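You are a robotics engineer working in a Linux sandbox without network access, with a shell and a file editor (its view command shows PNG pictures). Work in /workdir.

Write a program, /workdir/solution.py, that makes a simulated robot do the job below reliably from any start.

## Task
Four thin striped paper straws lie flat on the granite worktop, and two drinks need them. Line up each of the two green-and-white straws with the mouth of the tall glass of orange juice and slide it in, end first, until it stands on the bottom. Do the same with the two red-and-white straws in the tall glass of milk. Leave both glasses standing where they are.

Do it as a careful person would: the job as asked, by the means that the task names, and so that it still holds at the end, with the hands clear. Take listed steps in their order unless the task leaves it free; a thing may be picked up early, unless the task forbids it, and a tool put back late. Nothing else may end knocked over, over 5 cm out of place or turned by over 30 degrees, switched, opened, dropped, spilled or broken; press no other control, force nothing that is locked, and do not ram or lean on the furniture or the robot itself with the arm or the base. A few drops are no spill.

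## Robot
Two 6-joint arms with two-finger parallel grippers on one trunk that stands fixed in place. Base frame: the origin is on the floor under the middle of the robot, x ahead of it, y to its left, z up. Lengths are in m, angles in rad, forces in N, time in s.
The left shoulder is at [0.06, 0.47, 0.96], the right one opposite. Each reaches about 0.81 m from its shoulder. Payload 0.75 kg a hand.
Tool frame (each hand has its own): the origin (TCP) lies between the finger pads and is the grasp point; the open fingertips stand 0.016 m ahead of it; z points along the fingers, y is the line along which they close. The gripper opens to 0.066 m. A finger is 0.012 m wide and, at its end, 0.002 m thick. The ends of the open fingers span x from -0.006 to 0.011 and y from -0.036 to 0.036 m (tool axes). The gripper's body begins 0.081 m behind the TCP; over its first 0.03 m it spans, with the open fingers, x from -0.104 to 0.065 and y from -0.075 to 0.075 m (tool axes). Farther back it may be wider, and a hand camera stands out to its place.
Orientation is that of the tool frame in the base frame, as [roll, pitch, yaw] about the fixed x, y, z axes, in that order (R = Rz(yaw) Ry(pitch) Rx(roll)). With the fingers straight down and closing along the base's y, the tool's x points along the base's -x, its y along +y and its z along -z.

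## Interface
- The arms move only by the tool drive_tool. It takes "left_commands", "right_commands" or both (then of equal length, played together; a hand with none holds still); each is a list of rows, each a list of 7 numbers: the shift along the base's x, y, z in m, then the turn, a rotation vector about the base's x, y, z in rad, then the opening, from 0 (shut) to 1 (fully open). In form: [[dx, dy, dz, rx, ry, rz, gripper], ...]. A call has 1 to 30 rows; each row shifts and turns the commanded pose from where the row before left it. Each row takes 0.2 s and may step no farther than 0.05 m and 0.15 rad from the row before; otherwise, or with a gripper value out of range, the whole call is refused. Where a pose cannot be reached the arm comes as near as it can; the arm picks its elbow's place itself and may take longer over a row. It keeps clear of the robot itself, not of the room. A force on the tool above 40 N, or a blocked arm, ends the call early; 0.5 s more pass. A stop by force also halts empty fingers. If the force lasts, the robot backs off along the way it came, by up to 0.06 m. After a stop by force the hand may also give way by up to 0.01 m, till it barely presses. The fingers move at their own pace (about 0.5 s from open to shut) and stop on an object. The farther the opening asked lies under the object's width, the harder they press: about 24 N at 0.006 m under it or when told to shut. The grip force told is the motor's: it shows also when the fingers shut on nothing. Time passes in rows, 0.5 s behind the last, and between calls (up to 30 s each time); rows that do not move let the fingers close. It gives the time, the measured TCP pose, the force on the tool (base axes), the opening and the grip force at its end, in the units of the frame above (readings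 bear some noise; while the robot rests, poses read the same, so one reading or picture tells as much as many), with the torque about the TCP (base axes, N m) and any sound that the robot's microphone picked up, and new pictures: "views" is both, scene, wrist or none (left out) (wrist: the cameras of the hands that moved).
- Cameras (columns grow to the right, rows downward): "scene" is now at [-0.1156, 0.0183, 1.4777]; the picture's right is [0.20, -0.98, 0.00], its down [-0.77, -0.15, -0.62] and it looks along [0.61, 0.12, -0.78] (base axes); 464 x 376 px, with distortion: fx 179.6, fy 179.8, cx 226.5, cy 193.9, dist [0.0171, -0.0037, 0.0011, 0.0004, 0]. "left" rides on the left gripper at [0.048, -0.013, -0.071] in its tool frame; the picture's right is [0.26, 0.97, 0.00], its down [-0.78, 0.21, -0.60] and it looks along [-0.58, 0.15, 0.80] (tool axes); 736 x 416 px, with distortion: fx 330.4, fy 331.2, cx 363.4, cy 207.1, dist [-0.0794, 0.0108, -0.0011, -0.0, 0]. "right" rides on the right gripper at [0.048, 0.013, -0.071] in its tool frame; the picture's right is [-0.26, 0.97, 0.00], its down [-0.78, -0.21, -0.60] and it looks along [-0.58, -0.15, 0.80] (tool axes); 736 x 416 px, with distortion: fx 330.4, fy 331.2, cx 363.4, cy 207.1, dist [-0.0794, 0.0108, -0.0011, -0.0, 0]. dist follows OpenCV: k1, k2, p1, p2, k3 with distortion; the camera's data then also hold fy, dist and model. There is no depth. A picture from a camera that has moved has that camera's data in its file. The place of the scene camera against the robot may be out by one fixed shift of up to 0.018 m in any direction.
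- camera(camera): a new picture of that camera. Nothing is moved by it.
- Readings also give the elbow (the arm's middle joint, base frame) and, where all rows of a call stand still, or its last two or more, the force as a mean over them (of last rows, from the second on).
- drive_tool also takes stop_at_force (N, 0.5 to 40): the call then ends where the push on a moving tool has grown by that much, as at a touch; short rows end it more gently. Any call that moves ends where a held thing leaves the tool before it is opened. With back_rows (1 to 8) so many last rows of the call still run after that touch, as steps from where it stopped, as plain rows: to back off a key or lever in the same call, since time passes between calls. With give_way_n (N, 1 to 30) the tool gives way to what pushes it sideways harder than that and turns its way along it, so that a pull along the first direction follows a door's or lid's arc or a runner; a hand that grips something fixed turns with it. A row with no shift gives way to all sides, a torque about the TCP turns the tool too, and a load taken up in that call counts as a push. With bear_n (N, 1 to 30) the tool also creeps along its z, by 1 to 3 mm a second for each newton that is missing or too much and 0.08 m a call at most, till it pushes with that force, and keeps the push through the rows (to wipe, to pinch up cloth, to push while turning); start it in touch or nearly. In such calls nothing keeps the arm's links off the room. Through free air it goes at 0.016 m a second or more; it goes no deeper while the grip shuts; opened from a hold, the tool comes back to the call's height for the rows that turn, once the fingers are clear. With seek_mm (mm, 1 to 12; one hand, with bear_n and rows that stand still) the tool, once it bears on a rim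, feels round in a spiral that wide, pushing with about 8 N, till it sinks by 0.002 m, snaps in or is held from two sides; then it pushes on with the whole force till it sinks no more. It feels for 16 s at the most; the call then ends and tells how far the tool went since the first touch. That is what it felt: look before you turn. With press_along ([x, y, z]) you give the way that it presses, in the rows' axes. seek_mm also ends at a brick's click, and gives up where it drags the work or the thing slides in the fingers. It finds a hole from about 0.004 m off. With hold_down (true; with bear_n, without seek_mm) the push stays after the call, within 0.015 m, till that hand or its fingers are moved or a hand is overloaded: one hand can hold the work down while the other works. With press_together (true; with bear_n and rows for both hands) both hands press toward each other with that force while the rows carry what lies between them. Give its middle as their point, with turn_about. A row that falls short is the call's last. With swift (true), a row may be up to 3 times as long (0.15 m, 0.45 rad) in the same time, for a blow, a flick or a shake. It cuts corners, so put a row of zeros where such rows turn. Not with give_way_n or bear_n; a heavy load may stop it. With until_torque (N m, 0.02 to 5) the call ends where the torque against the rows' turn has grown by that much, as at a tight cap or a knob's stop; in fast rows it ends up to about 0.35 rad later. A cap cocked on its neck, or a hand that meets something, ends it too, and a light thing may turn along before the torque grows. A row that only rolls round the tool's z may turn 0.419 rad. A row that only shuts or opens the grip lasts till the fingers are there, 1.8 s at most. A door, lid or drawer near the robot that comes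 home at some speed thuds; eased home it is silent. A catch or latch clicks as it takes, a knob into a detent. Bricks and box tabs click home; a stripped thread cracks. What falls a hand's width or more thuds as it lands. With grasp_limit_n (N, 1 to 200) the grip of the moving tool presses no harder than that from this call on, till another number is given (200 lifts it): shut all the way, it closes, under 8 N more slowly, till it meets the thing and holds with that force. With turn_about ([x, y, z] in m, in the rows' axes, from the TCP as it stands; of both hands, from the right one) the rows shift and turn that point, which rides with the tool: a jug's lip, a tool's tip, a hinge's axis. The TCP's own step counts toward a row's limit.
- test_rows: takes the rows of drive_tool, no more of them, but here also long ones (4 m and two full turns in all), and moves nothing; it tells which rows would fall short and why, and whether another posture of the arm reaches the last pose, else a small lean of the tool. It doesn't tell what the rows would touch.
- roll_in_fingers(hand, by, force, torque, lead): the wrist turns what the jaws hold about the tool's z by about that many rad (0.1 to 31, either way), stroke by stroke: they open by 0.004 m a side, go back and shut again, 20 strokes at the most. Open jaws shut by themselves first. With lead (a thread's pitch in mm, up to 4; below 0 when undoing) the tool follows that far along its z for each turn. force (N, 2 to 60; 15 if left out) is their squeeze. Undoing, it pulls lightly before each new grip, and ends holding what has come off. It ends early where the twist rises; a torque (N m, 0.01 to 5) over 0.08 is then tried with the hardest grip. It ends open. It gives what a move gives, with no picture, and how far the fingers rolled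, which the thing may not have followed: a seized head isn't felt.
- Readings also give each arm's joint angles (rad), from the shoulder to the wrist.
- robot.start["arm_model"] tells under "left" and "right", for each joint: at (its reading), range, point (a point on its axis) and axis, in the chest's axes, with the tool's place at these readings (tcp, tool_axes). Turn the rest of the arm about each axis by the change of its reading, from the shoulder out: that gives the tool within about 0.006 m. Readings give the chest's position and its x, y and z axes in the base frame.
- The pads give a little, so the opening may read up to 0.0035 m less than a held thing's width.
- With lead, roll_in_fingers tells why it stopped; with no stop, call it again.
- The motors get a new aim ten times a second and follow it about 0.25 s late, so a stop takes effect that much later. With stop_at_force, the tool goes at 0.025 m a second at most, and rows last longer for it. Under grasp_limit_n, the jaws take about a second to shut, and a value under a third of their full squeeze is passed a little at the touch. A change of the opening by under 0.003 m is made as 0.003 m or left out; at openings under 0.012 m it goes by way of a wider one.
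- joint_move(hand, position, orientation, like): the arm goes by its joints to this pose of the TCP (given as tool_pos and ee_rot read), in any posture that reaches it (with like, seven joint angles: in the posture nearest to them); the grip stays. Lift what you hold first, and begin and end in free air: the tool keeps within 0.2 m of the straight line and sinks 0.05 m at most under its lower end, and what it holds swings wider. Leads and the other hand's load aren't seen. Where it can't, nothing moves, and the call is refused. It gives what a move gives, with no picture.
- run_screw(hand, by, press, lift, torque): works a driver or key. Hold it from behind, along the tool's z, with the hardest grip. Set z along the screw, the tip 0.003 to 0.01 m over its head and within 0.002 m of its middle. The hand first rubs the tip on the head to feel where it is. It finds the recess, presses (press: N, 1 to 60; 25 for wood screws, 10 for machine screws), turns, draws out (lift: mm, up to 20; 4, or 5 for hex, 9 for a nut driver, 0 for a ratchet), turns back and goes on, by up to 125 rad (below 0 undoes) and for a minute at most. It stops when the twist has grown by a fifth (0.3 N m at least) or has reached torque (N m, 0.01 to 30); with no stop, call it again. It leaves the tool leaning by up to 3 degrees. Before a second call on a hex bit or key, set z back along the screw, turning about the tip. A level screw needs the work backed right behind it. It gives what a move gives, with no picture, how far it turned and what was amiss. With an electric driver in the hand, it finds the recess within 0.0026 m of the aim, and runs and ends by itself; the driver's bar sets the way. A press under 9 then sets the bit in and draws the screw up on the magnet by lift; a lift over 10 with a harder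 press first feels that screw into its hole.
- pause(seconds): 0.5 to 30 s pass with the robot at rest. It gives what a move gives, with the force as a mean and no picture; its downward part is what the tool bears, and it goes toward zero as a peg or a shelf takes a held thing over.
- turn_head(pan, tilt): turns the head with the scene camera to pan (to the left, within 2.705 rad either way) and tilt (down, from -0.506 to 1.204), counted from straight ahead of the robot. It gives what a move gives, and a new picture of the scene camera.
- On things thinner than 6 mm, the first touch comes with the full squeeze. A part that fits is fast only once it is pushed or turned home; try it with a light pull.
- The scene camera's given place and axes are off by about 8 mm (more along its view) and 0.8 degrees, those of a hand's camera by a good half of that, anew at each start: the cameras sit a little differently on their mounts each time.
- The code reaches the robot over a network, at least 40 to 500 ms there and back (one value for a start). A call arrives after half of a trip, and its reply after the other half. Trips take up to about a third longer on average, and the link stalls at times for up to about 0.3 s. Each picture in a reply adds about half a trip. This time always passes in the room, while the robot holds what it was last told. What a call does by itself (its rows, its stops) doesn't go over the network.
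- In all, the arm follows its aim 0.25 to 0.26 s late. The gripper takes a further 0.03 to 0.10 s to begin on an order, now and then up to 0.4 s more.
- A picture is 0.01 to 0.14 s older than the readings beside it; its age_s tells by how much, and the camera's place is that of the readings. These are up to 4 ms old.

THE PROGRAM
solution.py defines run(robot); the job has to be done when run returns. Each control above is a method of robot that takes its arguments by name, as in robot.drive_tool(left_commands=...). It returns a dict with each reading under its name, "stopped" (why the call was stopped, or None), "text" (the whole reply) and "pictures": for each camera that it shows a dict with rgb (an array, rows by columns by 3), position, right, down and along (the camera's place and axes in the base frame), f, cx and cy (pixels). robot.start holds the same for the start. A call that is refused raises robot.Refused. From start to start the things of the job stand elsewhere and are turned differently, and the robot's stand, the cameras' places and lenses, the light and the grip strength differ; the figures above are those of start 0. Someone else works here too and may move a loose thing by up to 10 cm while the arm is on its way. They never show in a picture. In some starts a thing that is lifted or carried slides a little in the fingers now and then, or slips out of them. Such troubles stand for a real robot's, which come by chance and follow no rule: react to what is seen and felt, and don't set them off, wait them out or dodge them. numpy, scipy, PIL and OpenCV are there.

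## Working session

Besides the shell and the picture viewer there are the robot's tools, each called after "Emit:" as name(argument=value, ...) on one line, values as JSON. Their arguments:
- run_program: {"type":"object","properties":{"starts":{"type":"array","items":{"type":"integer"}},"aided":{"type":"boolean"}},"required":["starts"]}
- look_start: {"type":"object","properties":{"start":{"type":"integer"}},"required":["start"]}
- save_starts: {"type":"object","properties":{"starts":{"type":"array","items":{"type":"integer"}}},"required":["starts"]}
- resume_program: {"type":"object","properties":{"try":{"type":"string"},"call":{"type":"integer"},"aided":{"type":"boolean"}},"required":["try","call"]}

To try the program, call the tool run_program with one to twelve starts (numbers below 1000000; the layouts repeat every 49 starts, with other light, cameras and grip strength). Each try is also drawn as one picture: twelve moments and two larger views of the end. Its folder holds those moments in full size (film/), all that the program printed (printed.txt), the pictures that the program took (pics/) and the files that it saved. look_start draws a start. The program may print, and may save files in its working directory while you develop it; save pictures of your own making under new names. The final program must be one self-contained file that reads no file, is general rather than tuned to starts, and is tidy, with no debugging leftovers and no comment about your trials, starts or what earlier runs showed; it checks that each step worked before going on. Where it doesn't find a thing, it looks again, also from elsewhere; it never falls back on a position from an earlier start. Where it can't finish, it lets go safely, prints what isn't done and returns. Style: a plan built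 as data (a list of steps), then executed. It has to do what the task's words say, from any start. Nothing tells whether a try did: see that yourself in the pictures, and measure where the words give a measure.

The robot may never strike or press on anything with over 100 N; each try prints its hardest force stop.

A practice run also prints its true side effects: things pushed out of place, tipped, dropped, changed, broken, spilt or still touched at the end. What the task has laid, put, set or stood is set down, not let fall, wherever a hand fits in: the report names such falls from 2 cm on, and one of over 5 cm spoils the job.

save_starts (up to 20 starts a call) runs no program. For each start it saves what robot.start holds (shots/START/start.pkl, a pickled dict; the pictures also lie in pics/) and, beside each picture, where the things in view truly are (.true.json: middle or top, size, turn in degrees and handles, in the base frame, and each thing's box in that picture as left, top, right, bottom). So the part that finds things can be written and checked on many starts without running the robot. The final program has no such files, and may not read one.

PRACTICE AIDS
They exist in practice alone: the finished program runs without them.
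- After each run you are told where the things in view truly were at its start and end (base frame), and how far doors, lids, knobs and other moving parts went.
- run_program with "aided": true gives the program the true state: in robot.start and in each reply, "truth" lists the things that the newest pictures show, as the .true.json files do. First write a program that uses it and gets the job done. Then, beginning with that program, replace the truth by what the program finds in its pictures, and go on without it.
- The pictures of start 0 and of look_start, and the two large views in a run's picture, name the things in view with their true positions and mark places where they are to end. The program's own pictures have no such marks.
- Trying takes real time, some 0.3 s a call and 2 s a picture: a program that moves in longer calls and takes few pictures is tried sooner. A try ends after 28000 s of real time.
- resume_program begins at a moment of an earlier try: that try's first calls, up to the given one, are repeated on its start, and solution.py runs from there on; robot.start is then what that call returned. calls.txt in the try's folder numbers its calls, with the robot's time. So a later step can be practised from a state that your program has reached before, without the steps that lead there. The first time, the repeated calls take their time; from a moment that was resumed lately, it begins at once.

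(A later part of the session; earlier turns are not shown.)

View /tmp/o.png

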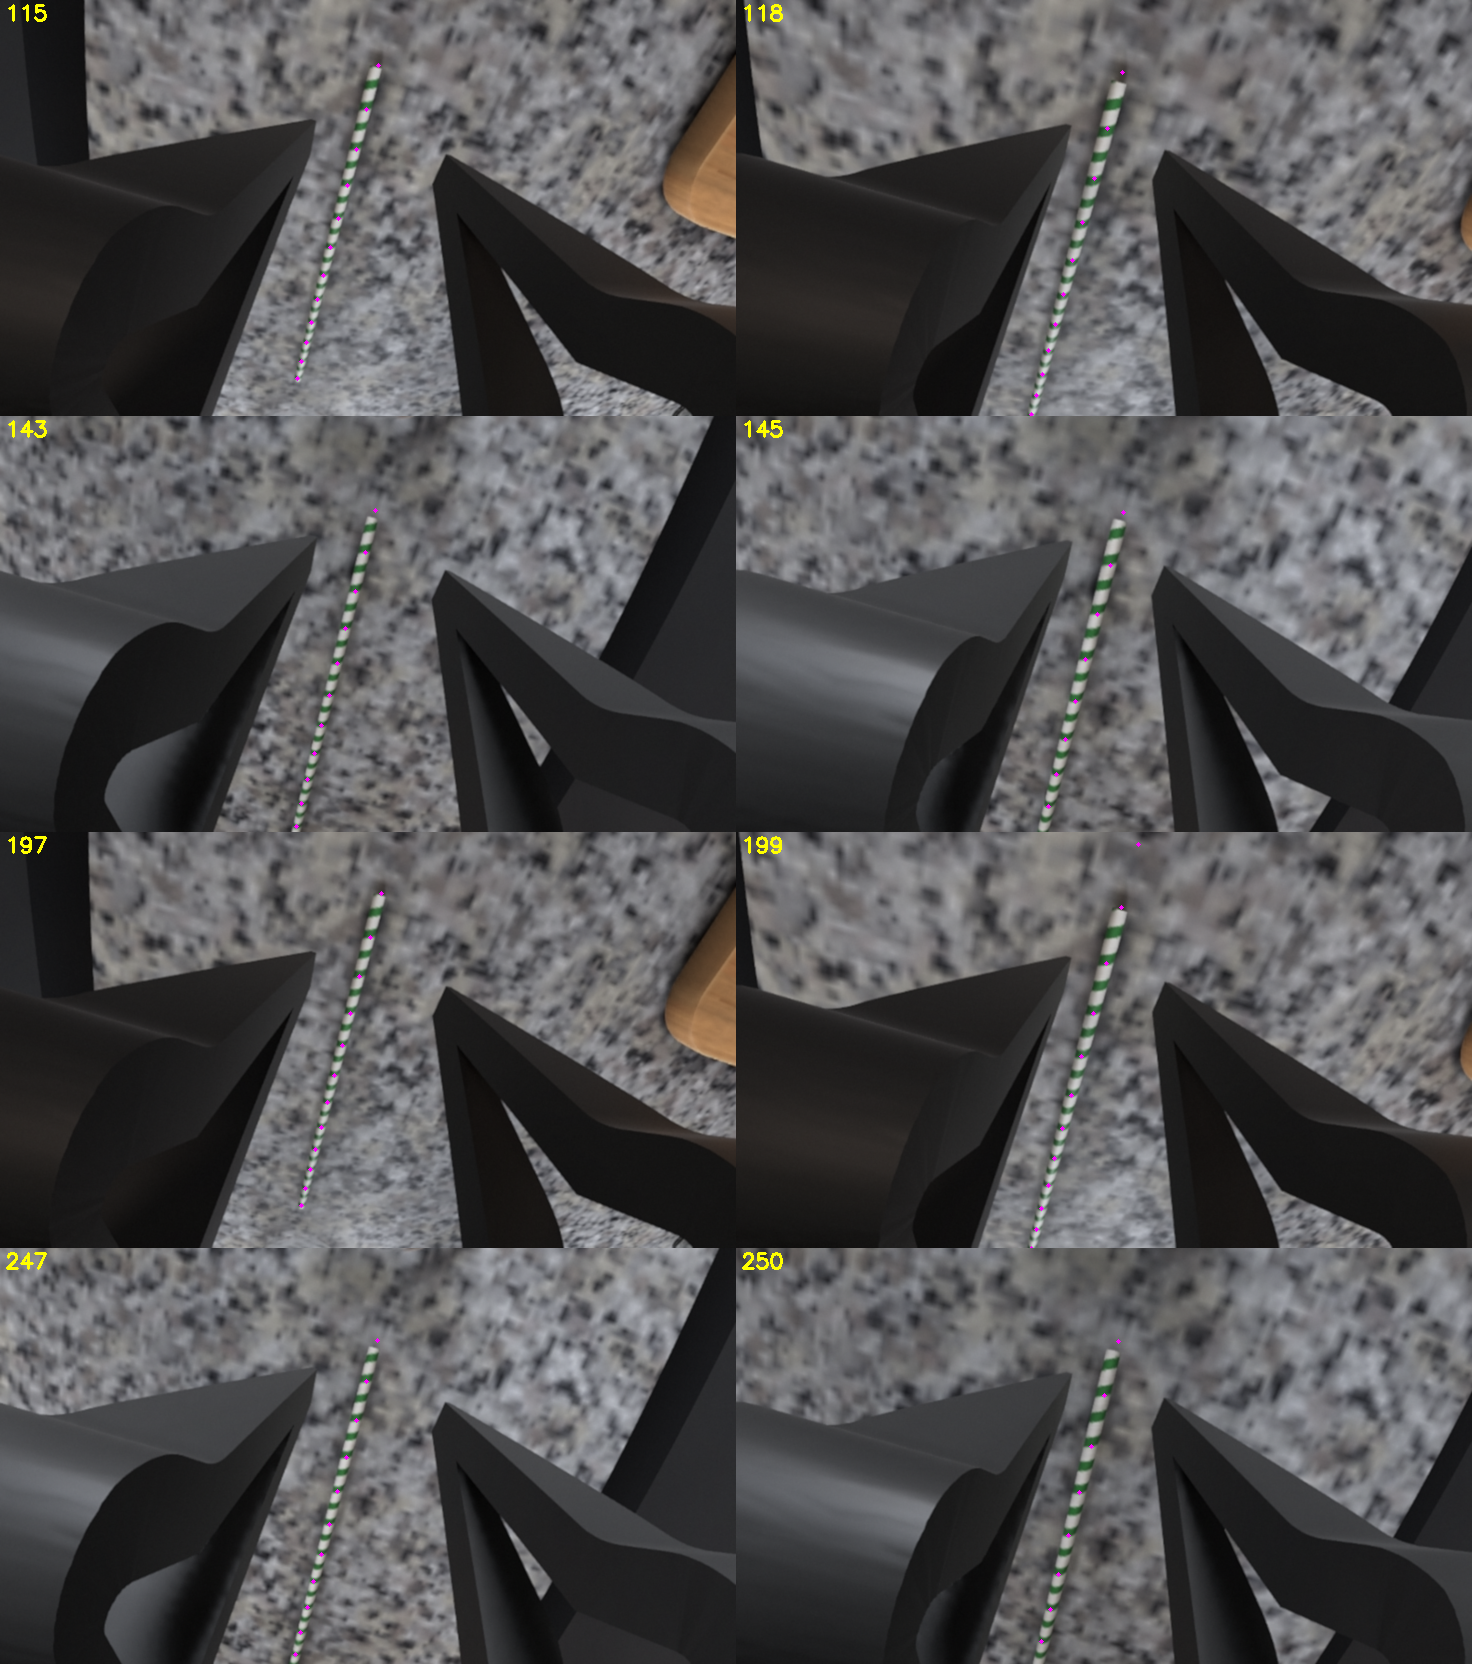

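```bash
cd /workdir; ls runs | grep -E "^0(1[2-9]|2[0-2])"; cat dev/grip.py | head -60; for r in runs/01[2-9]* runs/02[0-2]*; do echo "== $r"; wc -l < $r/printed.txt; done
```

```text
012_start18
013_start5
014_start5
015_start5
016_start5
017_start5
018_start5
019_start5
020_start5
021_start5
022_start5
import pickle,sys,numpy as np
for d in sys.argv[1:]:
    EV,_=pickle.load(open(d+'/log.pkl','rb'));print(d);last={}
    for i,(n,kw,r) in enumerate(EV):
        if n!='drive_tool': continue
        h=[k for k in kw if k.endswith('commands')][0].split('_')[0];g=kw[h+'_commands'][-1][-1]
        if g==0 and last.get(h)!=0: print('\n ',i,h,np.round(r[h+'_tool_pos'][:2],2),end=': ')
        if g==0: print('%.1f/%.0f'%(r[h+'_opening']*1e3,r[h+'_grasp_force']),end=' ')
        last[h]=g
    print()
== runs/012_start18
23
== runs/013_start5
23
== runs/014_start5
19
== runs/015_start5
0
== runs/016_start5
16
== runs/017_start5
6
== runs/018_start5
8
== runs/019_start5
16
== runs/020_start5
8
== runs/021_start5
8
== runs/022_start5
20
```

```bash
cd /workdir; for r in runs/01[34689]* runs/017* runs/02[0-2]*; do echo "== $r"; cut -c1-330 $r/printed.txt; done; awk '/development hook/{f=1} f' runs/022_start5/solution.py | tail -45; diff <(cat runs/022_start5/solution.py) <(cat runs/021_start5/solution.py) | head -40
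```

```text
== runs/013_start5
t: 259.7
left_tool_pos: [0.2285, 0.5051, 1.2008]
left_ee_rot: [-3.129, 0.036, -3.14]
left_contact_force: [4.5, 0.4, 3.2]
left_mean force: [4.29, 1.26, 3.02]
left_wrist_torque: [-0.01, -0.06, 0.01]
left_opening: 0.066
left_grasp_force: 0.1
left_joint angles: [-0.227, -0.51, 0.0, 1.559, 0.021, 2.059, -0.215]
left_elbow: [-0.032, 0.4489, 1.2509]
right_tool_pos: [0.3211, -0.0623, 0.9167]
right_ee_rot: [-3.135, -0.017, -2.546]
right_contact_force: [-3.8, -4.1, 3.1]
right_mean force: [-3.08, -2.55, 3.68]
right_wrist_torque: [0.36, -0.14, -0.03]
right_opening: 0.0031
right_grasp_force: 8.2
right_joint angles: [1.0, 0.508, 0.0, 1.321, 0.002, 1.332, 0.403]
right_elbow: [0.1669, -0.3032, 1.193]
right joints allow a turn about the tool's z of: [2.618, -3.316]
chest position: [-0.0, 0.0001, 0.96]
chest axes: [[1.0, 0.0, 0.0001], [0.0, 1.0, 0.0], [-0.0001, 0.0, 1.0]]
head pan, tilt: [0.236, 0.768]
== runs/014_start5
20.4/0.3@257.5
0.006 6.8/0.7@258.5 6.8/0.3@259.7 19.4/0.1@260.7
0.006 6.8/0.2@261.8 6.5/0.3@263.0 19.0/0.1@264.1
0.006 6.5/0.1@265.1 6.5/0.2@266.3 19.7/0.1@267.4
0.005 4.1/0.1@269.1 4.1/0.0@270.3 19.4/0.0@271.4
0.005 5.1/0.0@272.2 4.8/0.0@273.4 19.4/0.0@274.5
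0.005 4.8/0.0@275.5 4.4/0.0@276.7 18.7/0.0@277.8
0.0045 4.1/1.3@278.8 4.1/0.8@280.0 19.4/0.1@281.1
0.0045 4.4/0.1@282.1 4.4/0.1@283.3 19.0/0.0@284.4
0.0045 4.1/0.1@285.4 4.1/0.1@286.6 19.4/0.1@287.7
0.004 4.8/0.1@288.7 4.8/0.0@289.9 19.0/0.0@291.0
0.004 4.1/0.1@291.8 4.1/0.0@293.0 19.7/0.1@294.1
0.004 4.1/0.7@295.1 4.1/1.5@296.4 19.4/0.1@297.2
0.0035 3.7/3.6@298.2 3.7/3.7@299.5 19.0/0.0@300.3
0.0035 4.4/0.1@301.3 4.4/0.1@302.6 20.1/0.0@303.6
0.0035 3.7/0.1@305.4 3.7/0.1@306.6 19.0/0.1@307.6
0.003 3.1/4.3@308.7 3.1/3.9@309.9 20.1/0.1@310.9
0.003 3.4/3.7@312.0 3.4/3.7@313.2 20.1/0.1@314.2
0.003 3.7/0.0@315.3 3.7/0.0@316.5 19.0/0.0@317.6
== runs/016_start5
5.1/4.8@259.2 5.1/5.4@260.4 5.1/4.6@261.6 25.8/0.1@262.7
3.4/5.3@265.4 3.4/4.7@266.6 3.4/5.8@267.9 25.8/0.1@268.9
3.4/3.6@271.5 3.4/3.8@272.7 3.4/4.0@273.9 25.8/0.0@275.0
3.4/5.3@277.5 3.4/5.6@278.8 3.4/5.4@280.0 25.5/0.0@281.0
2.7/5.4@283.8 2.7/5.7@285.0 2.7/5.5@286.2 25.2/0.2@287.2
2.4/5.6@289.8 2.7/3.4@291.1 2.7/4.0@292.3 25.2/0.0@293.3
2.7/5.0@296.1 2.7/5.7@297.3 2.7/5.4@298.5 24.8/0.1@299.6
1.4/32.6@301.6 2.0/5.8@302.8 2.0/6.0@304.0 25.8/0.0@305.3
2.0/5.6@307.8 2.4/5.4@309.1 2.4/4.9@310.3 25.8/0.0@311.3
1.7/20.6@313.4 1.7/20.5@314.6 1.7/21.2@315.8 25.2/0.0@316.9
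2.0/5.5@319.6 2.4/4.1@320.8 2.4/3.6@322.1 25.8/0.1@323.4
1.7/19.5@325.6 1.7/18.9@326.8 1.7/19.2@328.0 25.2/0.1@329.1
2.0/5.5@332.0 2.4/4.4@333.2 2.4/3.6@334.4 25.8/0.1@335.5
1.7/19.9@337.8 1.7/20.2@339.0 1.7/20.3@340.2 25.8/0.1@341.2
1.7/18.8@343.3 1.7/18.6@344.5 1.7/18.6@345.7 25.5/0.0@346.8
2.4/3.8@349.5 2.4/4.0@350.7 2.4/3.5@352.0 25.8/0.1@353.0
== runs/018_start5
16.3/0.2
0.006 8.8/0.2>6.8/0.6 9.2/0.1>5.8/0.0 9.2/0.1>5.4/1.3 8.5/0.1>5.8/0.2 8.8/0.0>6.5/0.1 8.2/0.0>5.4/0.7
0.0055 8.5/0.0>5.4/0.0 8.5/0.0>5.4/0.0 8.8/0.0>5.8/0.0 9.5/0.0>5.4/0.0 8.5/0.1>5.4/0.4 8.5/0.1>5.4/0.0
0.005 8.8/0.0>5.1/2.7 9.9/0.1>5.4/2.5 8.2/0.0>5.4/1.4 8.2/0.1>5.4/0.9 8.2/0.1>5.4/1.1 8.5/0.0>5.8/0.0
0.0045 8.8/0.1>5.1/4.1 9.9/0.1>5.1/4.4 9.5/0.0>5.1/4.2 9.5/0.0>4.1/0.0 9.5/0.0>4.4/0.0 8.2/0.0>4.8/0.0
0.004 9.2/0.1>4.1/0.4 9.5/0.0>4.8/0.1 8.5/0.1>3.7/1.2 9.5/0.1>4.1/0.2 9.9/0.1>3.7/1.3 9.2/0.1>3.7/2.4
0.0035 9.2/0.1>3.7/3.3 9.2/0.1>3.7/1.6 9.2/0.1>3.7/0.8 9.9/0.1>3.7/1.8 9.2/0.2>3.7/4.0 9.2/0.0>3.7/0.3
0.003 9.5/0.1>3.7/2.9 9.2/0.0>3.7/3.5 8.8/0.0>3.7/4.6 8.8/0.1>3.7/3.6 8.8/0.0>3.7/0.0 8.8/0.0>3.4/3.1
== runs/019_start5
16.3/0.2
0.0052 5.4/2.8 5.4/2.3 5.4/1.2 5.4/1.2 5.4/1.1 5.4/0.5 5.4/0.0 5.8/0.0 5.4/2.4 5.4/1.0
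0.0052 5.4/0.2 5.8/0.0 5.8/0.2 5.1/2.7 5.4/1.2 5.4/0.0 5.4/0.1 6.1/0.0 11.9/0.0 5.4/1.0
0.0052 5.4/0.0 5.1/3.2 5.4/2.1 5.1/1.8 5.4/2.0 5.4/0.1 5.1/2.7 5.4/0.2 6.1/0.0 5.4/1.7
0.0052 5.4/0.1 5.4/0.7 5.4/0.4 5.4/0.9 5.4/0.0 5.8/0.2 5.4/1.5 5.4/0.8 5.4/1.2 5.4/0.2
0.0048 4.1/0.0 4.4/0.1 11.6/0.0 4.1/0.1 4.4/0.1 4.1/0.0 4.1/0.1 4.1/0.0 4.1/0.0 4.1/0.0
0.0048 4.8/0.0 4.4/0.0 4.1/0.3 4.1/0.0 4.8/0.1 4.4/0.1 4.1/0.1 4.1/0.0 4.8/0.1 4.4/0.1
0.0048 5.1/0.0 5.4/0.0 5.1/0.1 4.1/0.1 4.1/0.0 4.1/0.0 4.8/0.1 5.4/0.1 4.4/0.1 4.1/0.1
0.0048 4.1/0.1 4.1/0.0 4.1/0.0 4.8/0.1 4.1/0.2 4.1/0.0 4.1/0.1 4.1/0.0 4.1/0.1 4.8/0.1
0.0044 5.4/0.1 3.7/1.1 4.1/1.0 4.1/0.6 4.1/0.9 4.1/0.8 4.1/0.7 4.1/0.1 4.1/0.1 4.1/0.9
0.0044 4.1/0.2 4.1/0.1 4.1/0.3 4.1/1.0 4.4/0.0 4.1/0.1 4.4/0.1 4.8/0.0 3.7/1.7 4.1/0.6
0.0044 4.8/0.0 4.4/0.0 11.6/0.1 4.1/0.0 4.1/0.1 4.1/0.1 4.8/0.1 4.1/0.1 3.7/1.0 4.1/0.9
0.0044 4.1/0.2 4.4/0.1 4.8/0.1 4.1/1.2 4.1/0.5 4.1/1.3 4.4/0.1 4.1/0.8 4.1/0.0 4.1/0.2
0.004 11.2/0.1 3.7/1.0 3.7/1.8 3.7/1.0 3.7/1.7 3.7/1.4 3.7/2.2 3.7/1.7 3.7/1.8 3.7/1.3
0.004 3.7/2.1 9.5/0.0 4.1/0.3 4.1/0.6 4.8/0.2 11.6/0.0 3.7/1.9 4.1/1.0 3.7/0.8 4.1/1.2
0.004 4.1/1.1 4.1/0.7 4.4/0.0 4.4/0.1 3.7/1.3 4.1/0.8 4.1/0.7 3.7/0.4 4.1/0.4 4.1/0.4
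== runs/017_start5
5.1/4.8@259.2 z0.9165 5.1/5.4@260.4 z0.9165
25.8/0.0@261.6 z0.9170
3.4/5.6@264.6 z0.9168 3.4/4.6@265.8 z0.9168
25.8/0.2@267.0 z0.9167
3.1/5.6@269.7 z0.9166 3.1/5.7@270.9 z0.9166
25.8/0.0@272.2 z0.9168
== runs/020_start5
20.4/0.3/257.5s
0.0056 5.4/2.8/1.0s 6.1/0.2/1.0s 5.4/0.3/1.1s 5.4/0.1/1.1s 6.1/0.0/1.0s 5.4/2.5/1.1s 5.4/0.4/1.0s 5.4/0.1/1.0s 6.5/0.1/1.0s 6.1/0.1/0.8s
0.0056 5.4/1.6/1.1s 5.4/0.0/1.0s 6.1/0.1/1.1s 5.4/0.7/1.1s 5.4/0.2/1.0s 5.8/0.0/1.1s 6.5/0.0/0.8s 5.4/0.0/1.1s 5.8/0.1/1.0s 5.8/0.0/1.0s
0.0053 6.1/0.0/1.0s 5.4/0.3/5.7s 5.8/0.1/1.0s 6.1/0.1/1.1s 5.4/0.1/1.1s 5.4/0.1/1.0s 6.1/0.1/1.0s 5.4/0.0/5.7s 5.8/0.0/1.0s 5.8/0.0/1.1s
0.0053 5.4/1.7/1.0s 6.1/0.1/0.8s 5.4/2.2/1.1s 5.4/0.4/1.0s 5.8/0.0/1.1s 6.1/0.0/1.0s 5.4/2.1/1.0s 5.4/0.7/1.1s 5.4/0.1/1.0s 5.8/0.1/1.0s
0.005 5.1/1.9/1.1s 5.4/1.0/1.0s 5.4/1.0/5.7s 5.4/0.1/5.6s 4.1/0.1/1.7s 4.8/0.1/1.1s 4.4/0.0/1.0s 5.1/0.1/0.8s 4.8/0.0/1.0s 4.1/0.1/1.0s
0.005 5.4/0.1/1.0s 5.8/0.1/1.0s 4.4/0.1/1.0s 4.1/0.4/1.0s 5.4/0.0/1.0s 5.1/0.1/1.1s 5.1/0.1/1.0s 4.8/0.1/1.2s 4.8/0.1/1.0s 4.1/0.6/1.2s
0.0047 4.8/0.1/1.0s 4.4/0.1/1.1s 5.4/0.1/1.0s 4.1/0.4/1.0s 5.1/0.0/1.1s 4.8/0.1/1.0s 4.1/0.2/1.1s 4.8/0.1/1.0s 4.1/0.2/1.0s 5.1/0.1/1.1s
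== runs/021_start5
12.2/0.3/258.1s
0.0053 5.4/0.2/1.5s 6.5/0.0/1.1s 5.1/0.5/1.6s 4.4/0.9/1.3s 5.8/0.0/0.9s 6.5/0.0/1.1s 5.8/0.0/1.0s 6.5/0.1/0.8s
0.005 5.1/0.0/1.6s 5.1/0.1/1.6s 4.8/0.0/1.5s 4.4/0.0/1.5s 5.1/0.1/1.4s 4.4/0.1/1.5s 4.8/0.1/1.5s 4.4/0.0/1.6s
0.005 4.8/0.0/1.4s 5.8/0.0/1.1s 6.5/0.0/1.0s 4.4/0.1/1.3s 4.8/0.1/1.5s 6.5/0.0/0.8s 4.4/0.0/1.8s 4.4/0.1/1.5s
0.0047 4.1/0.0/1.5s 4.4/0.1/1.6s 5.8/0.2/1.0s 4.4/0.0/1.4s 4.8/0.1/1.6s 5.8/0.1/1.1s 4.1/0.0/1.3s 4.4/0.1/1.5s
0.0047 4.4/0.1/1.4s 4.4/0.0/1.6s 5.8/0.0/1.1s 4.4/0.1/1.5s 4.8/0.1/1.3s 6.1/0.1/1.0s 4.1/0.1/1.6s 4.4/0.0/1.6s
0.0043 4.8/0.1/1.5s 4.1/0.1/1.4s 4.1/0.1/1.5s 4.1/0.0/1.3s 4.1/0.1/1.3s 4.1/0.1/1.6s 4.1/0.1/1.6s 4.1/0.0/1.5s
0.0038 4.1/0.2/1.5s 4.1/0.1/1.6s 4.1/0.1/1.6s 4.1/0.1/1.6s 4.1/0.0/1.5s 4.1/0.1/1.5s 4.1/0.1/1.6s 4.1/0.1/1.4s
== runs/022_start5
5.4/3.5 5.4/2.7 ([0.387, -0.021, 0.948], [0.941, 0.954]) 5.4/3.0 ([0.388, -0.02, 0.956], [0.95, 0.962])
5.4/1.2 5.4/1.0 ([0.39, -0.022, 0.949], [0.942, 0.957]) 5.4/1.4 ([0.391, -0.019, 0.96], [0.953, 0.966])
5.4/1.9 5.4/2.1 ([0.389, -0.024, 0.948], [0.94, 0.955]) 5.4/2.3 ([0.391, -0.021, 0.956], [0.95, 0.962])
5.4/2.0 5.4/2.1 ([0.39, -0.022, 0.949], [0.942, 0.956]) 5.4/2.4 ([0.391, -0.02, 0.954], [0.948, 0.961])
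5.4/1.8 5.4/2.5 ([0.39, -0.021, 0.946], [0.938, 0.953]) 5.4/1.6 ([0.391, -0.02, 0.952], [0.946, 0.959])
5.4/1.8 5.4/2.3 ([0.391, -0.021, 0.945], [0.937, 0.953]) 5.4/1.9 ([0.391, -0.02, 0.955], [0.949, 0.962])
5.4/2.0 5.4/2.0 ([0.391, -0.021, 0.946], [0.939, 0.953]) 5.4/1.6 ([0.393, -0.018, 0.96], [0.955, 0.966])
6.5/0.0 6.5/0.0 ([0.391, -0.021, 0.903], [0.899, 0.907]) 6.5/0.0 ([0.391, -0.021, 0.903], [0.899, 0.907])
5.4/2.4 5.4/1.9 ([0.391, -0.022, 0.947], [0.94, 0.955]) 5.4/1.7 ([0.39, -0.019, 0.958], [0.952, 0.965])
5.4/2.2 5.4/2.1 ([0.39, -0.022, 0.944], [0.937, 0.952]) 5.4/2.2 ([0.391, -0.021, 0.953], [0.947, 0.96])
5.4/2.3 5.4/2.4 ([0.39, -0.022, 0.945], [0.937, 0.953]) 5.4/2.0 ([0.393, -0.019, 0.96], [0.955, 0.966])
5.4/2.4 5.4/2.0 ([0.392, -0.02, 0.948], [0.941, 0.955]) 5.4/2.5 ([0.391, -0.02, 0.956], [0.949, 0.962])
5.4/2.3 5.4/2.1 ([0.391, -0.021, 0.948], [0.941, 0.956]) 5.4/2.2 ([0.393, -0.021, 0.957], [0.95, 0.963])
5.4/2.8 5.4/2.7 ([0.393, -0.021, 0.948], [0.941, 0.955]) 5.4/2.3 ([0.393, -0.017, 0.957], [0.951, 0.964])
5.4/2.6 5.4/2.6 ([0.39, -0.022, 0.948], [0.94, 0.955]) 5.4/2.8 ([0.393, -0.019, 0.959], [0.952, 0.965])
5.4/2.5 5.4/2.5 ([0.392, -0.021, 0.945], [0.937, 0.953]) 5.4/2.3 ([0.393, -0.02, 0.954], [0.947, 0.961])
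5.4/2.6 5.4/2.1 ([0.393, -0.02, 0.948], [0.94, 0.955]) 5.4/2.6 ([0.393, -0.019, 0.951], [0.944, 0.958])
5.4/2.4 5.4/2.8 ([0.392, -0.021, 0.946], [0.938, 0.953]) 5.4/2.1 ([0.394, -0.017, 0.955], [0.949, 0.961])
5.4/2.2 5.4/2.7 ([0.393, -0.02, 0.946], [0.938, 0.954]) 5.4/2.4 ([0.394, -0.017, 0.959], [0.953, 0.965])
5.4/2.1 5.4/2.7 ([0.393, -0.019, 0.948], [0.941, 0.955]) 5.4/2.1 ([0.395, -0.019, 0.951], [0.945, 0.958])
2,16c2,10
<     h="right";G=[.02]
<     def go(op,rows=([0]*6,),**k):
<         r=robot.drive_tool(**{h+"_commands":[list(x)+[op/0.066] for x in rows]},**k)
<         return "%.1f/%.1f"%(r[h+"_opening"]*1e3,r[h+"_grasp_force"])
<     def z():
<         r=robot.camera(camera=h)
<         t=min((t for t in r["truth"] if t["name"]=="paper straw"),key=lambda t:abs(t["centre"][0]-.39)+abs(t["centre"][1]+.02))
<         return t["centre"],t.get("foot_top_z")
<     go(.012,grasp_limit_n=200)
<     for k in range(20):
<         a=go(.0054)
<         b=go(.0054,[[0,0,.035,0,0,0]]*2);c=z()
<         d=go(.0054,[[0,0,.04,0,0,0],[0,0,-.04,0,0,0]]*5+[[0]*6]*10);e=z()
<         go(.0054,[[0,0,-.01,0,0,0]]*7);go(.012)
<         print(a,b,c,d,e)
---
>     h="right";T=[0]
>     def go(op,n=1,**k):
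>         r=robot.drive_tool(**{h+"_commands":[[0,0,0,0,0,0,op/0.066]]*n},**k)
>         d=r["t"]-T[0];T[0]=r["t"]
>         return "%.1f/%.1f/%.1fs"%(r[h+"_opening"]*1e3,r[h+"_grasp_force"],d)
>     print(go(.012,grasp_limit_n=3))
>     for op,n in ((.0053,1),(.005,2),(.0047,2),(.0043,1),(.0038,1)):
>         for j in range(n):
>             print(op,*[(go(.012),go(op))[1] for k in range(8)])
```

```bash
cd /workdir && wc -l src/*.py && cat build.sh && cat src/a_geometry.py src/b_arm.py
```

```text
  141 src/a_geometry.py
   75 src/b_arm.py
  276 src/c_views.py
  215 src/d_find.py
  299 src/e_plan.py
  472 src/f_job.py
 1478 total
#!/bin/sh
cd /workdir; cat src/*.py > solution.py; [ "$1" = final ] || cat dev/hook.py >> solution.py; python -m py_compile solution.py && wc -l solution.py
"""Stand the green straws in the orange juice and the red straws in the milk.

The hand cameras first map the worktop; the grain of the granite ties their
pictures together and shows how far each joint reads off.  Each straw is then
pinched near one end, measured in the fingers, lined up with the mouth of its
glass, slid down until it meets the bottom, and let go.
"""
import copy
import functools
import itertools
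from dataclasses import dataclass

import cv2
import numpy as np
from scipy.spatial.transform import Rotation

# Sizes of the things (m).  Heights are over the floor.
TOP = 0.900
STRAW_LENGTH, STRAW_RADIUS, STRIPE_PITCH = 0.197, 0.003, 0.00888
GLASS_RADIUS, RIM_RADIUS, BORE_RADIUS = 0.033, 0.031, 0.029
BOTTOM, LEVEL, OVER_DRINK, RIM = TOP + 0.014, TOP + 0.060, TOP + 0.070, TOP + 0.150
CLUTTER_HEIGHT = 0.07
DRINKS = {"green": "juice", "red": "milk"}

UP = np.array([0.0, 0.0, 1.0])
DOWN = np.diag([-1.0, 1.0, -1.0])


class Trouble(Exception):
    """A step did not work out; the text says how."""


# ---------------------------------------------------------------- geometry

def unit(v):
    return v / np.maximum(np.linalg.norm(v, axis=-1, keepdims=True), 1e-12)


def turn(vector):
    """Rotation matrices for rotation vectors."""
    vector = np.asarray(vector, float)
    return Rotation.from_rotvec(vector.reshape(-1, 3)).as_matrix().reshape(vector.shape + (3,))


def turn_between(start, end):
    """Rotation vector that takes the axes `start` to the axes `end`."""
    return Rotation.from_matrix(end @ np.swapaxes(start, -1, -2)).as_rotvec()


def about(axis, angle):
    """Rotation matrices about the x (0), y (1) or z (2) axis."""
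    angle = np.asarray(angle, float)
    i, j = (axis + 1) % 3, (axis + 2) % 3
    matrix = np.zeros(angle.shape + (3, 3))
    matrix[..., axis, axis] = 1
    matrix[..., i, i] = matrix[..., j, j] = np.cos(angle)
    matrix[..., j, i] = np.sin(angle)
    matrix[..., i, j] = -np.sin(angle)
    return matrix


def heading(angle):
    """Level unit vectors."""
    return np.stack([np.cos(angle), np.sin(angle), np.zeros_like(angle)], -1)


def along(ends, count):
    """Evenly spaced points from ends[0] to ends[1]."""
    return np.linspace(ends[0], ends[1], count)


def distance_to_segment(points, ends):
    span = ends[1] - ends[0]
    share = np.clip((points - ends[0]) @ span / (span @ span), 0, 1)
    return np.linalg.norm(points - ends[0] - share[..., None] * span, axis=-1)


# ---------------------------------------------------------------- the arms' build

SIDE = {"left": 1, "right": -1}
SHOULDER = {hand: np.array([0.06, 0.47 * side, 0.96]) for hand, side in SIDE.items()}
UPPER_ARM, FOREARM, HAND_LENGTH = np.array([0.0595, 0.0, 0.3]), 0.3, 0.2
FULL_OPENING, FINGERTIP = 0.066, 0.016
GRIP = np.array([0.002, 0.0, FINGERTIP - STRAW_RADIUS])  # a pinched straw passes through here
# Joint ranges, kept off the stops, the stretched elbow and the straight wrist.
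JOINT_LOW = np.array([-2.9, -1.7, 0.42, -2.9, 0.30, -2.9])
JOINT_HIGH = np.array([2.9, 1.17, 2.9, 2.9, 2.13, 2.9])


def forward(hand, joints):
    """TCP position, tool axes, elbow and wrist for joint angles (..., 6)."""
    q = np.moveaxis(np.asarray(joints, float), -1, 0)
    axes = about(2, q[0]) @ about(1, q[1])
    elbow = SHOULDER[hand] + axes @ UPPER_ARM
    axes = axes @ about(1, q[2])
    wrist = elbow + FOREARM * axes[..., 2]
    axes = axes @ about(2, q[3]) @ about(1, q[4]) @ about(2, q[5])
    return wrist + HAND_LENGTH * axes[..., 2], axes, elbow, wrist


def inverse(hand, position, axes):
    """Joint angles (elbow up, wrist bent forward) for tool poses."""
    x, y, z = np.moveaxis(position - HAND_LENGTH * axes[..., 2] - SHOULDER[hand], -1, 0)
    upper, crank = np.linalg.norm(UPPER_ARM), np.arctan2(UPPER_ARM[0], UPPER_ARM[2])
    cosine = (x * x + y * y + z * z - upper ** 2 - FOREARM ** 2) / (2 * upper * FOREARM)
    bend = np.arccos(np.clip(cosine, -1, 1))
    swing = np.arctan2(y, x)
    lift = np.arctan2(np.hypot(x, y), z) - crank - np.arctan2(
        FOREARM * np.sin(bend), upper + FOREARM * np.cos(bend))
    rest = np.swapaxes(about(2, swing) @ about(1, lift + bend + crank), -1, -2) @ axes
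    return np.stack([swing, lift, bend + crank, np.arctan2(rest[..., 1, 2], rest[..., 0, 2]),
                     np.arccos(np.clip(rest[..., 2, 2], -1, 1)),
                     np.arctan2(rest[..., 2, 1], -rest[..., 2, 0])], -1)


def within_range(joints):
    return np.all((joints > JOINT_LOW) & (joints < JOINT_HIGH), axis=-1)


def hand_balls(opening):
    """Balls (x, y, z, radius in the tool frame) that enclose fingers, gripper and cameras."""
    balls = [(0.052, 0, -0.082, 0.026), (-0.085, 0, -0.11, 0.036), (-0.045, 0, -0.12, 0.03),
             (0, 0, -0.14, 0.04), (0, 0, -0.18, 0.04), (0, 0, -0.21, 0.04)]
    finger = [(0.002, 0.001, 0.009, 0.008), (0.002, 0.005, -0.008, 0.013), (0, 0.009, -0.028, 0.02),
              (-0.012, 0.013, -0.052, 0.02), (0.012, 0.013, -0.052, 0.02),
              (-0.015, 0.016, -0.072, 0.022), (0.015, 0.016, -0.072, 0.022)]
    for side in (-1, 1):
        balls += [(x, side * (opening / 2 + y), z, radius) for x, y, z, radius in finger]
        balls += [(x, side * y, -0.098, 0.024) for x in (-0.015, 0.015) for y in (0.02, 0.055)]
    return np.array(balls)


def behind_finger(eye, rays, opening):
    """Which rays from the hand's camera (both in the tool frame) meet a finger."""
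    hidden = np.zeros(rays.shape[:-1], bool)
    for depth in np.arange(0.01, 0.125, 0.003):
        x, y, z = np.moveaxis(eye + depth * rays, -1, 0)
        back, out = FINGERTIP + 0.002 - z, np.abs(y) - opening / 2
        hidden |= ((back > 0) & (np.abs(x - 0.002) < 0.009 + 0.27 * back)
                   & (out > 0.05 * back - 0.002) & (out < 0.006 + 0.4 * back))
    return hidden


class Arm:
    """One arm with its camera, and what is known of the errors of their readings."""

    # Spread of the errors: six joint zeros, camera shift and turn, shoulder shift.
    ERROR_SPREAD = np.array([0.02, 0.02, 0.02, 0.05, 0.05, 0.07] + [0.004] * 3 + [0.008] * 3
                            + [0.002] * 3)

    def __init__(self, hand, start):
        self.hand = hand
        self.errors = np.zeros(15)
        self.update(start)
        self.sent = self.read
        self.asked_opening = self.opening
        position, axes = self.read
        eye, eye_axes = camera_pose(start["pictures"][hand])
        self.mount = (eye - position) @ axes, axes.T @ eye_axes
        self.lens = Lens(start["pictures"][hand])
        self.load = None

    def update(self, reply):
        self.read = (np.array(reply[self.hand + "_tool_pos"], float),
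                     Rotation.from_euler("xyz", reply[self.hand + "_ee_rot"]).as_matrix())
        self.opening, self.squeeze = reply[self.hand + "_opening"], reply[self.hand + "_grasp_force"]
        self.upward_force = reply[self.hand + "_contact_force"][2]

    @property
    def joints(self):
        """True joint angles now."""
        return inverse(self.hand, *self.read) + self.errors[:6]

    def pose(self, joints=None):
        """True tool pose, now or at these true joint angles."""
        position, axes, _, _ = forward(self.hand, self.joints if joints is None else joints)
        return position + self.errors[12:], axes

    def solve(self, position, axes):
        """True joint angles for true tool poses."""
        return inverse(self.hand, position - self.errors[12:], axes)

    def reaches(self, joints):
        return within_range(joints - self.errors[:6])

    def true_mount(self, errors=None):
        errors = self.errors if errors is None else errors
        return self.mount[0] + errors[6:9], turn(errors[9:12]) @ self.mount[1]

    def camera(self, read_joints, errors=None):
        """True camera pose at these joint readings."""
        errors = self.errors if errors is None else errors
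        position, axes, _, _ = forward(self.hand, read_joints + errors[:6])
        eye, eye_axes = self.true_mount(errors)
        return position + axes @ eye + errors[12:], axes @ eye_axes

    def finger_mask(self, opening):
        """Which of the lens's coarse rays the fingers hide."""
        eye, eye_axes = self.true_mount()
        rays = self.lens.rays @ eye_axes.T
        hidden = behind_finger(eye, rays, opening)
        if self.load is not None:
            # A pinched straw shows between the fingertips, however narrow the gap.
            x, y, _ = np.moveaxis(eye + rays * (GRIP[2] - eye[2]) / rays[..., 2:], -1, 0)
            hidden &= ~((rays[..., 2] > 0) & (x > -0.02) & (np.abs(y) < 0.008))
        return hidden

    def balls(self, joints, opening):
        """Centres and radii of balls that enclose the hand and the arm."""
        position, axes, elbow, wrist = forward(self.hand, joints)
        hand = hand_balls(opening)
        centres = position[..., None, :] + hand[:, :3] @ np.swapaxes(axes, -1, -2)
        links = [elbow + share * (wrist - elbow) for share in np.arange(0, 1, 0.15)]
        links += [elbow + share * (SHOULDER[self.hand] - elbow) for share in (0.2, 0.4)]
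        return (np.concatenate([centres, np.stack(links, -2)], -2) + self.errors[12:],
                np.r_[hand[:, 3], [0.045] * len(links)])
```

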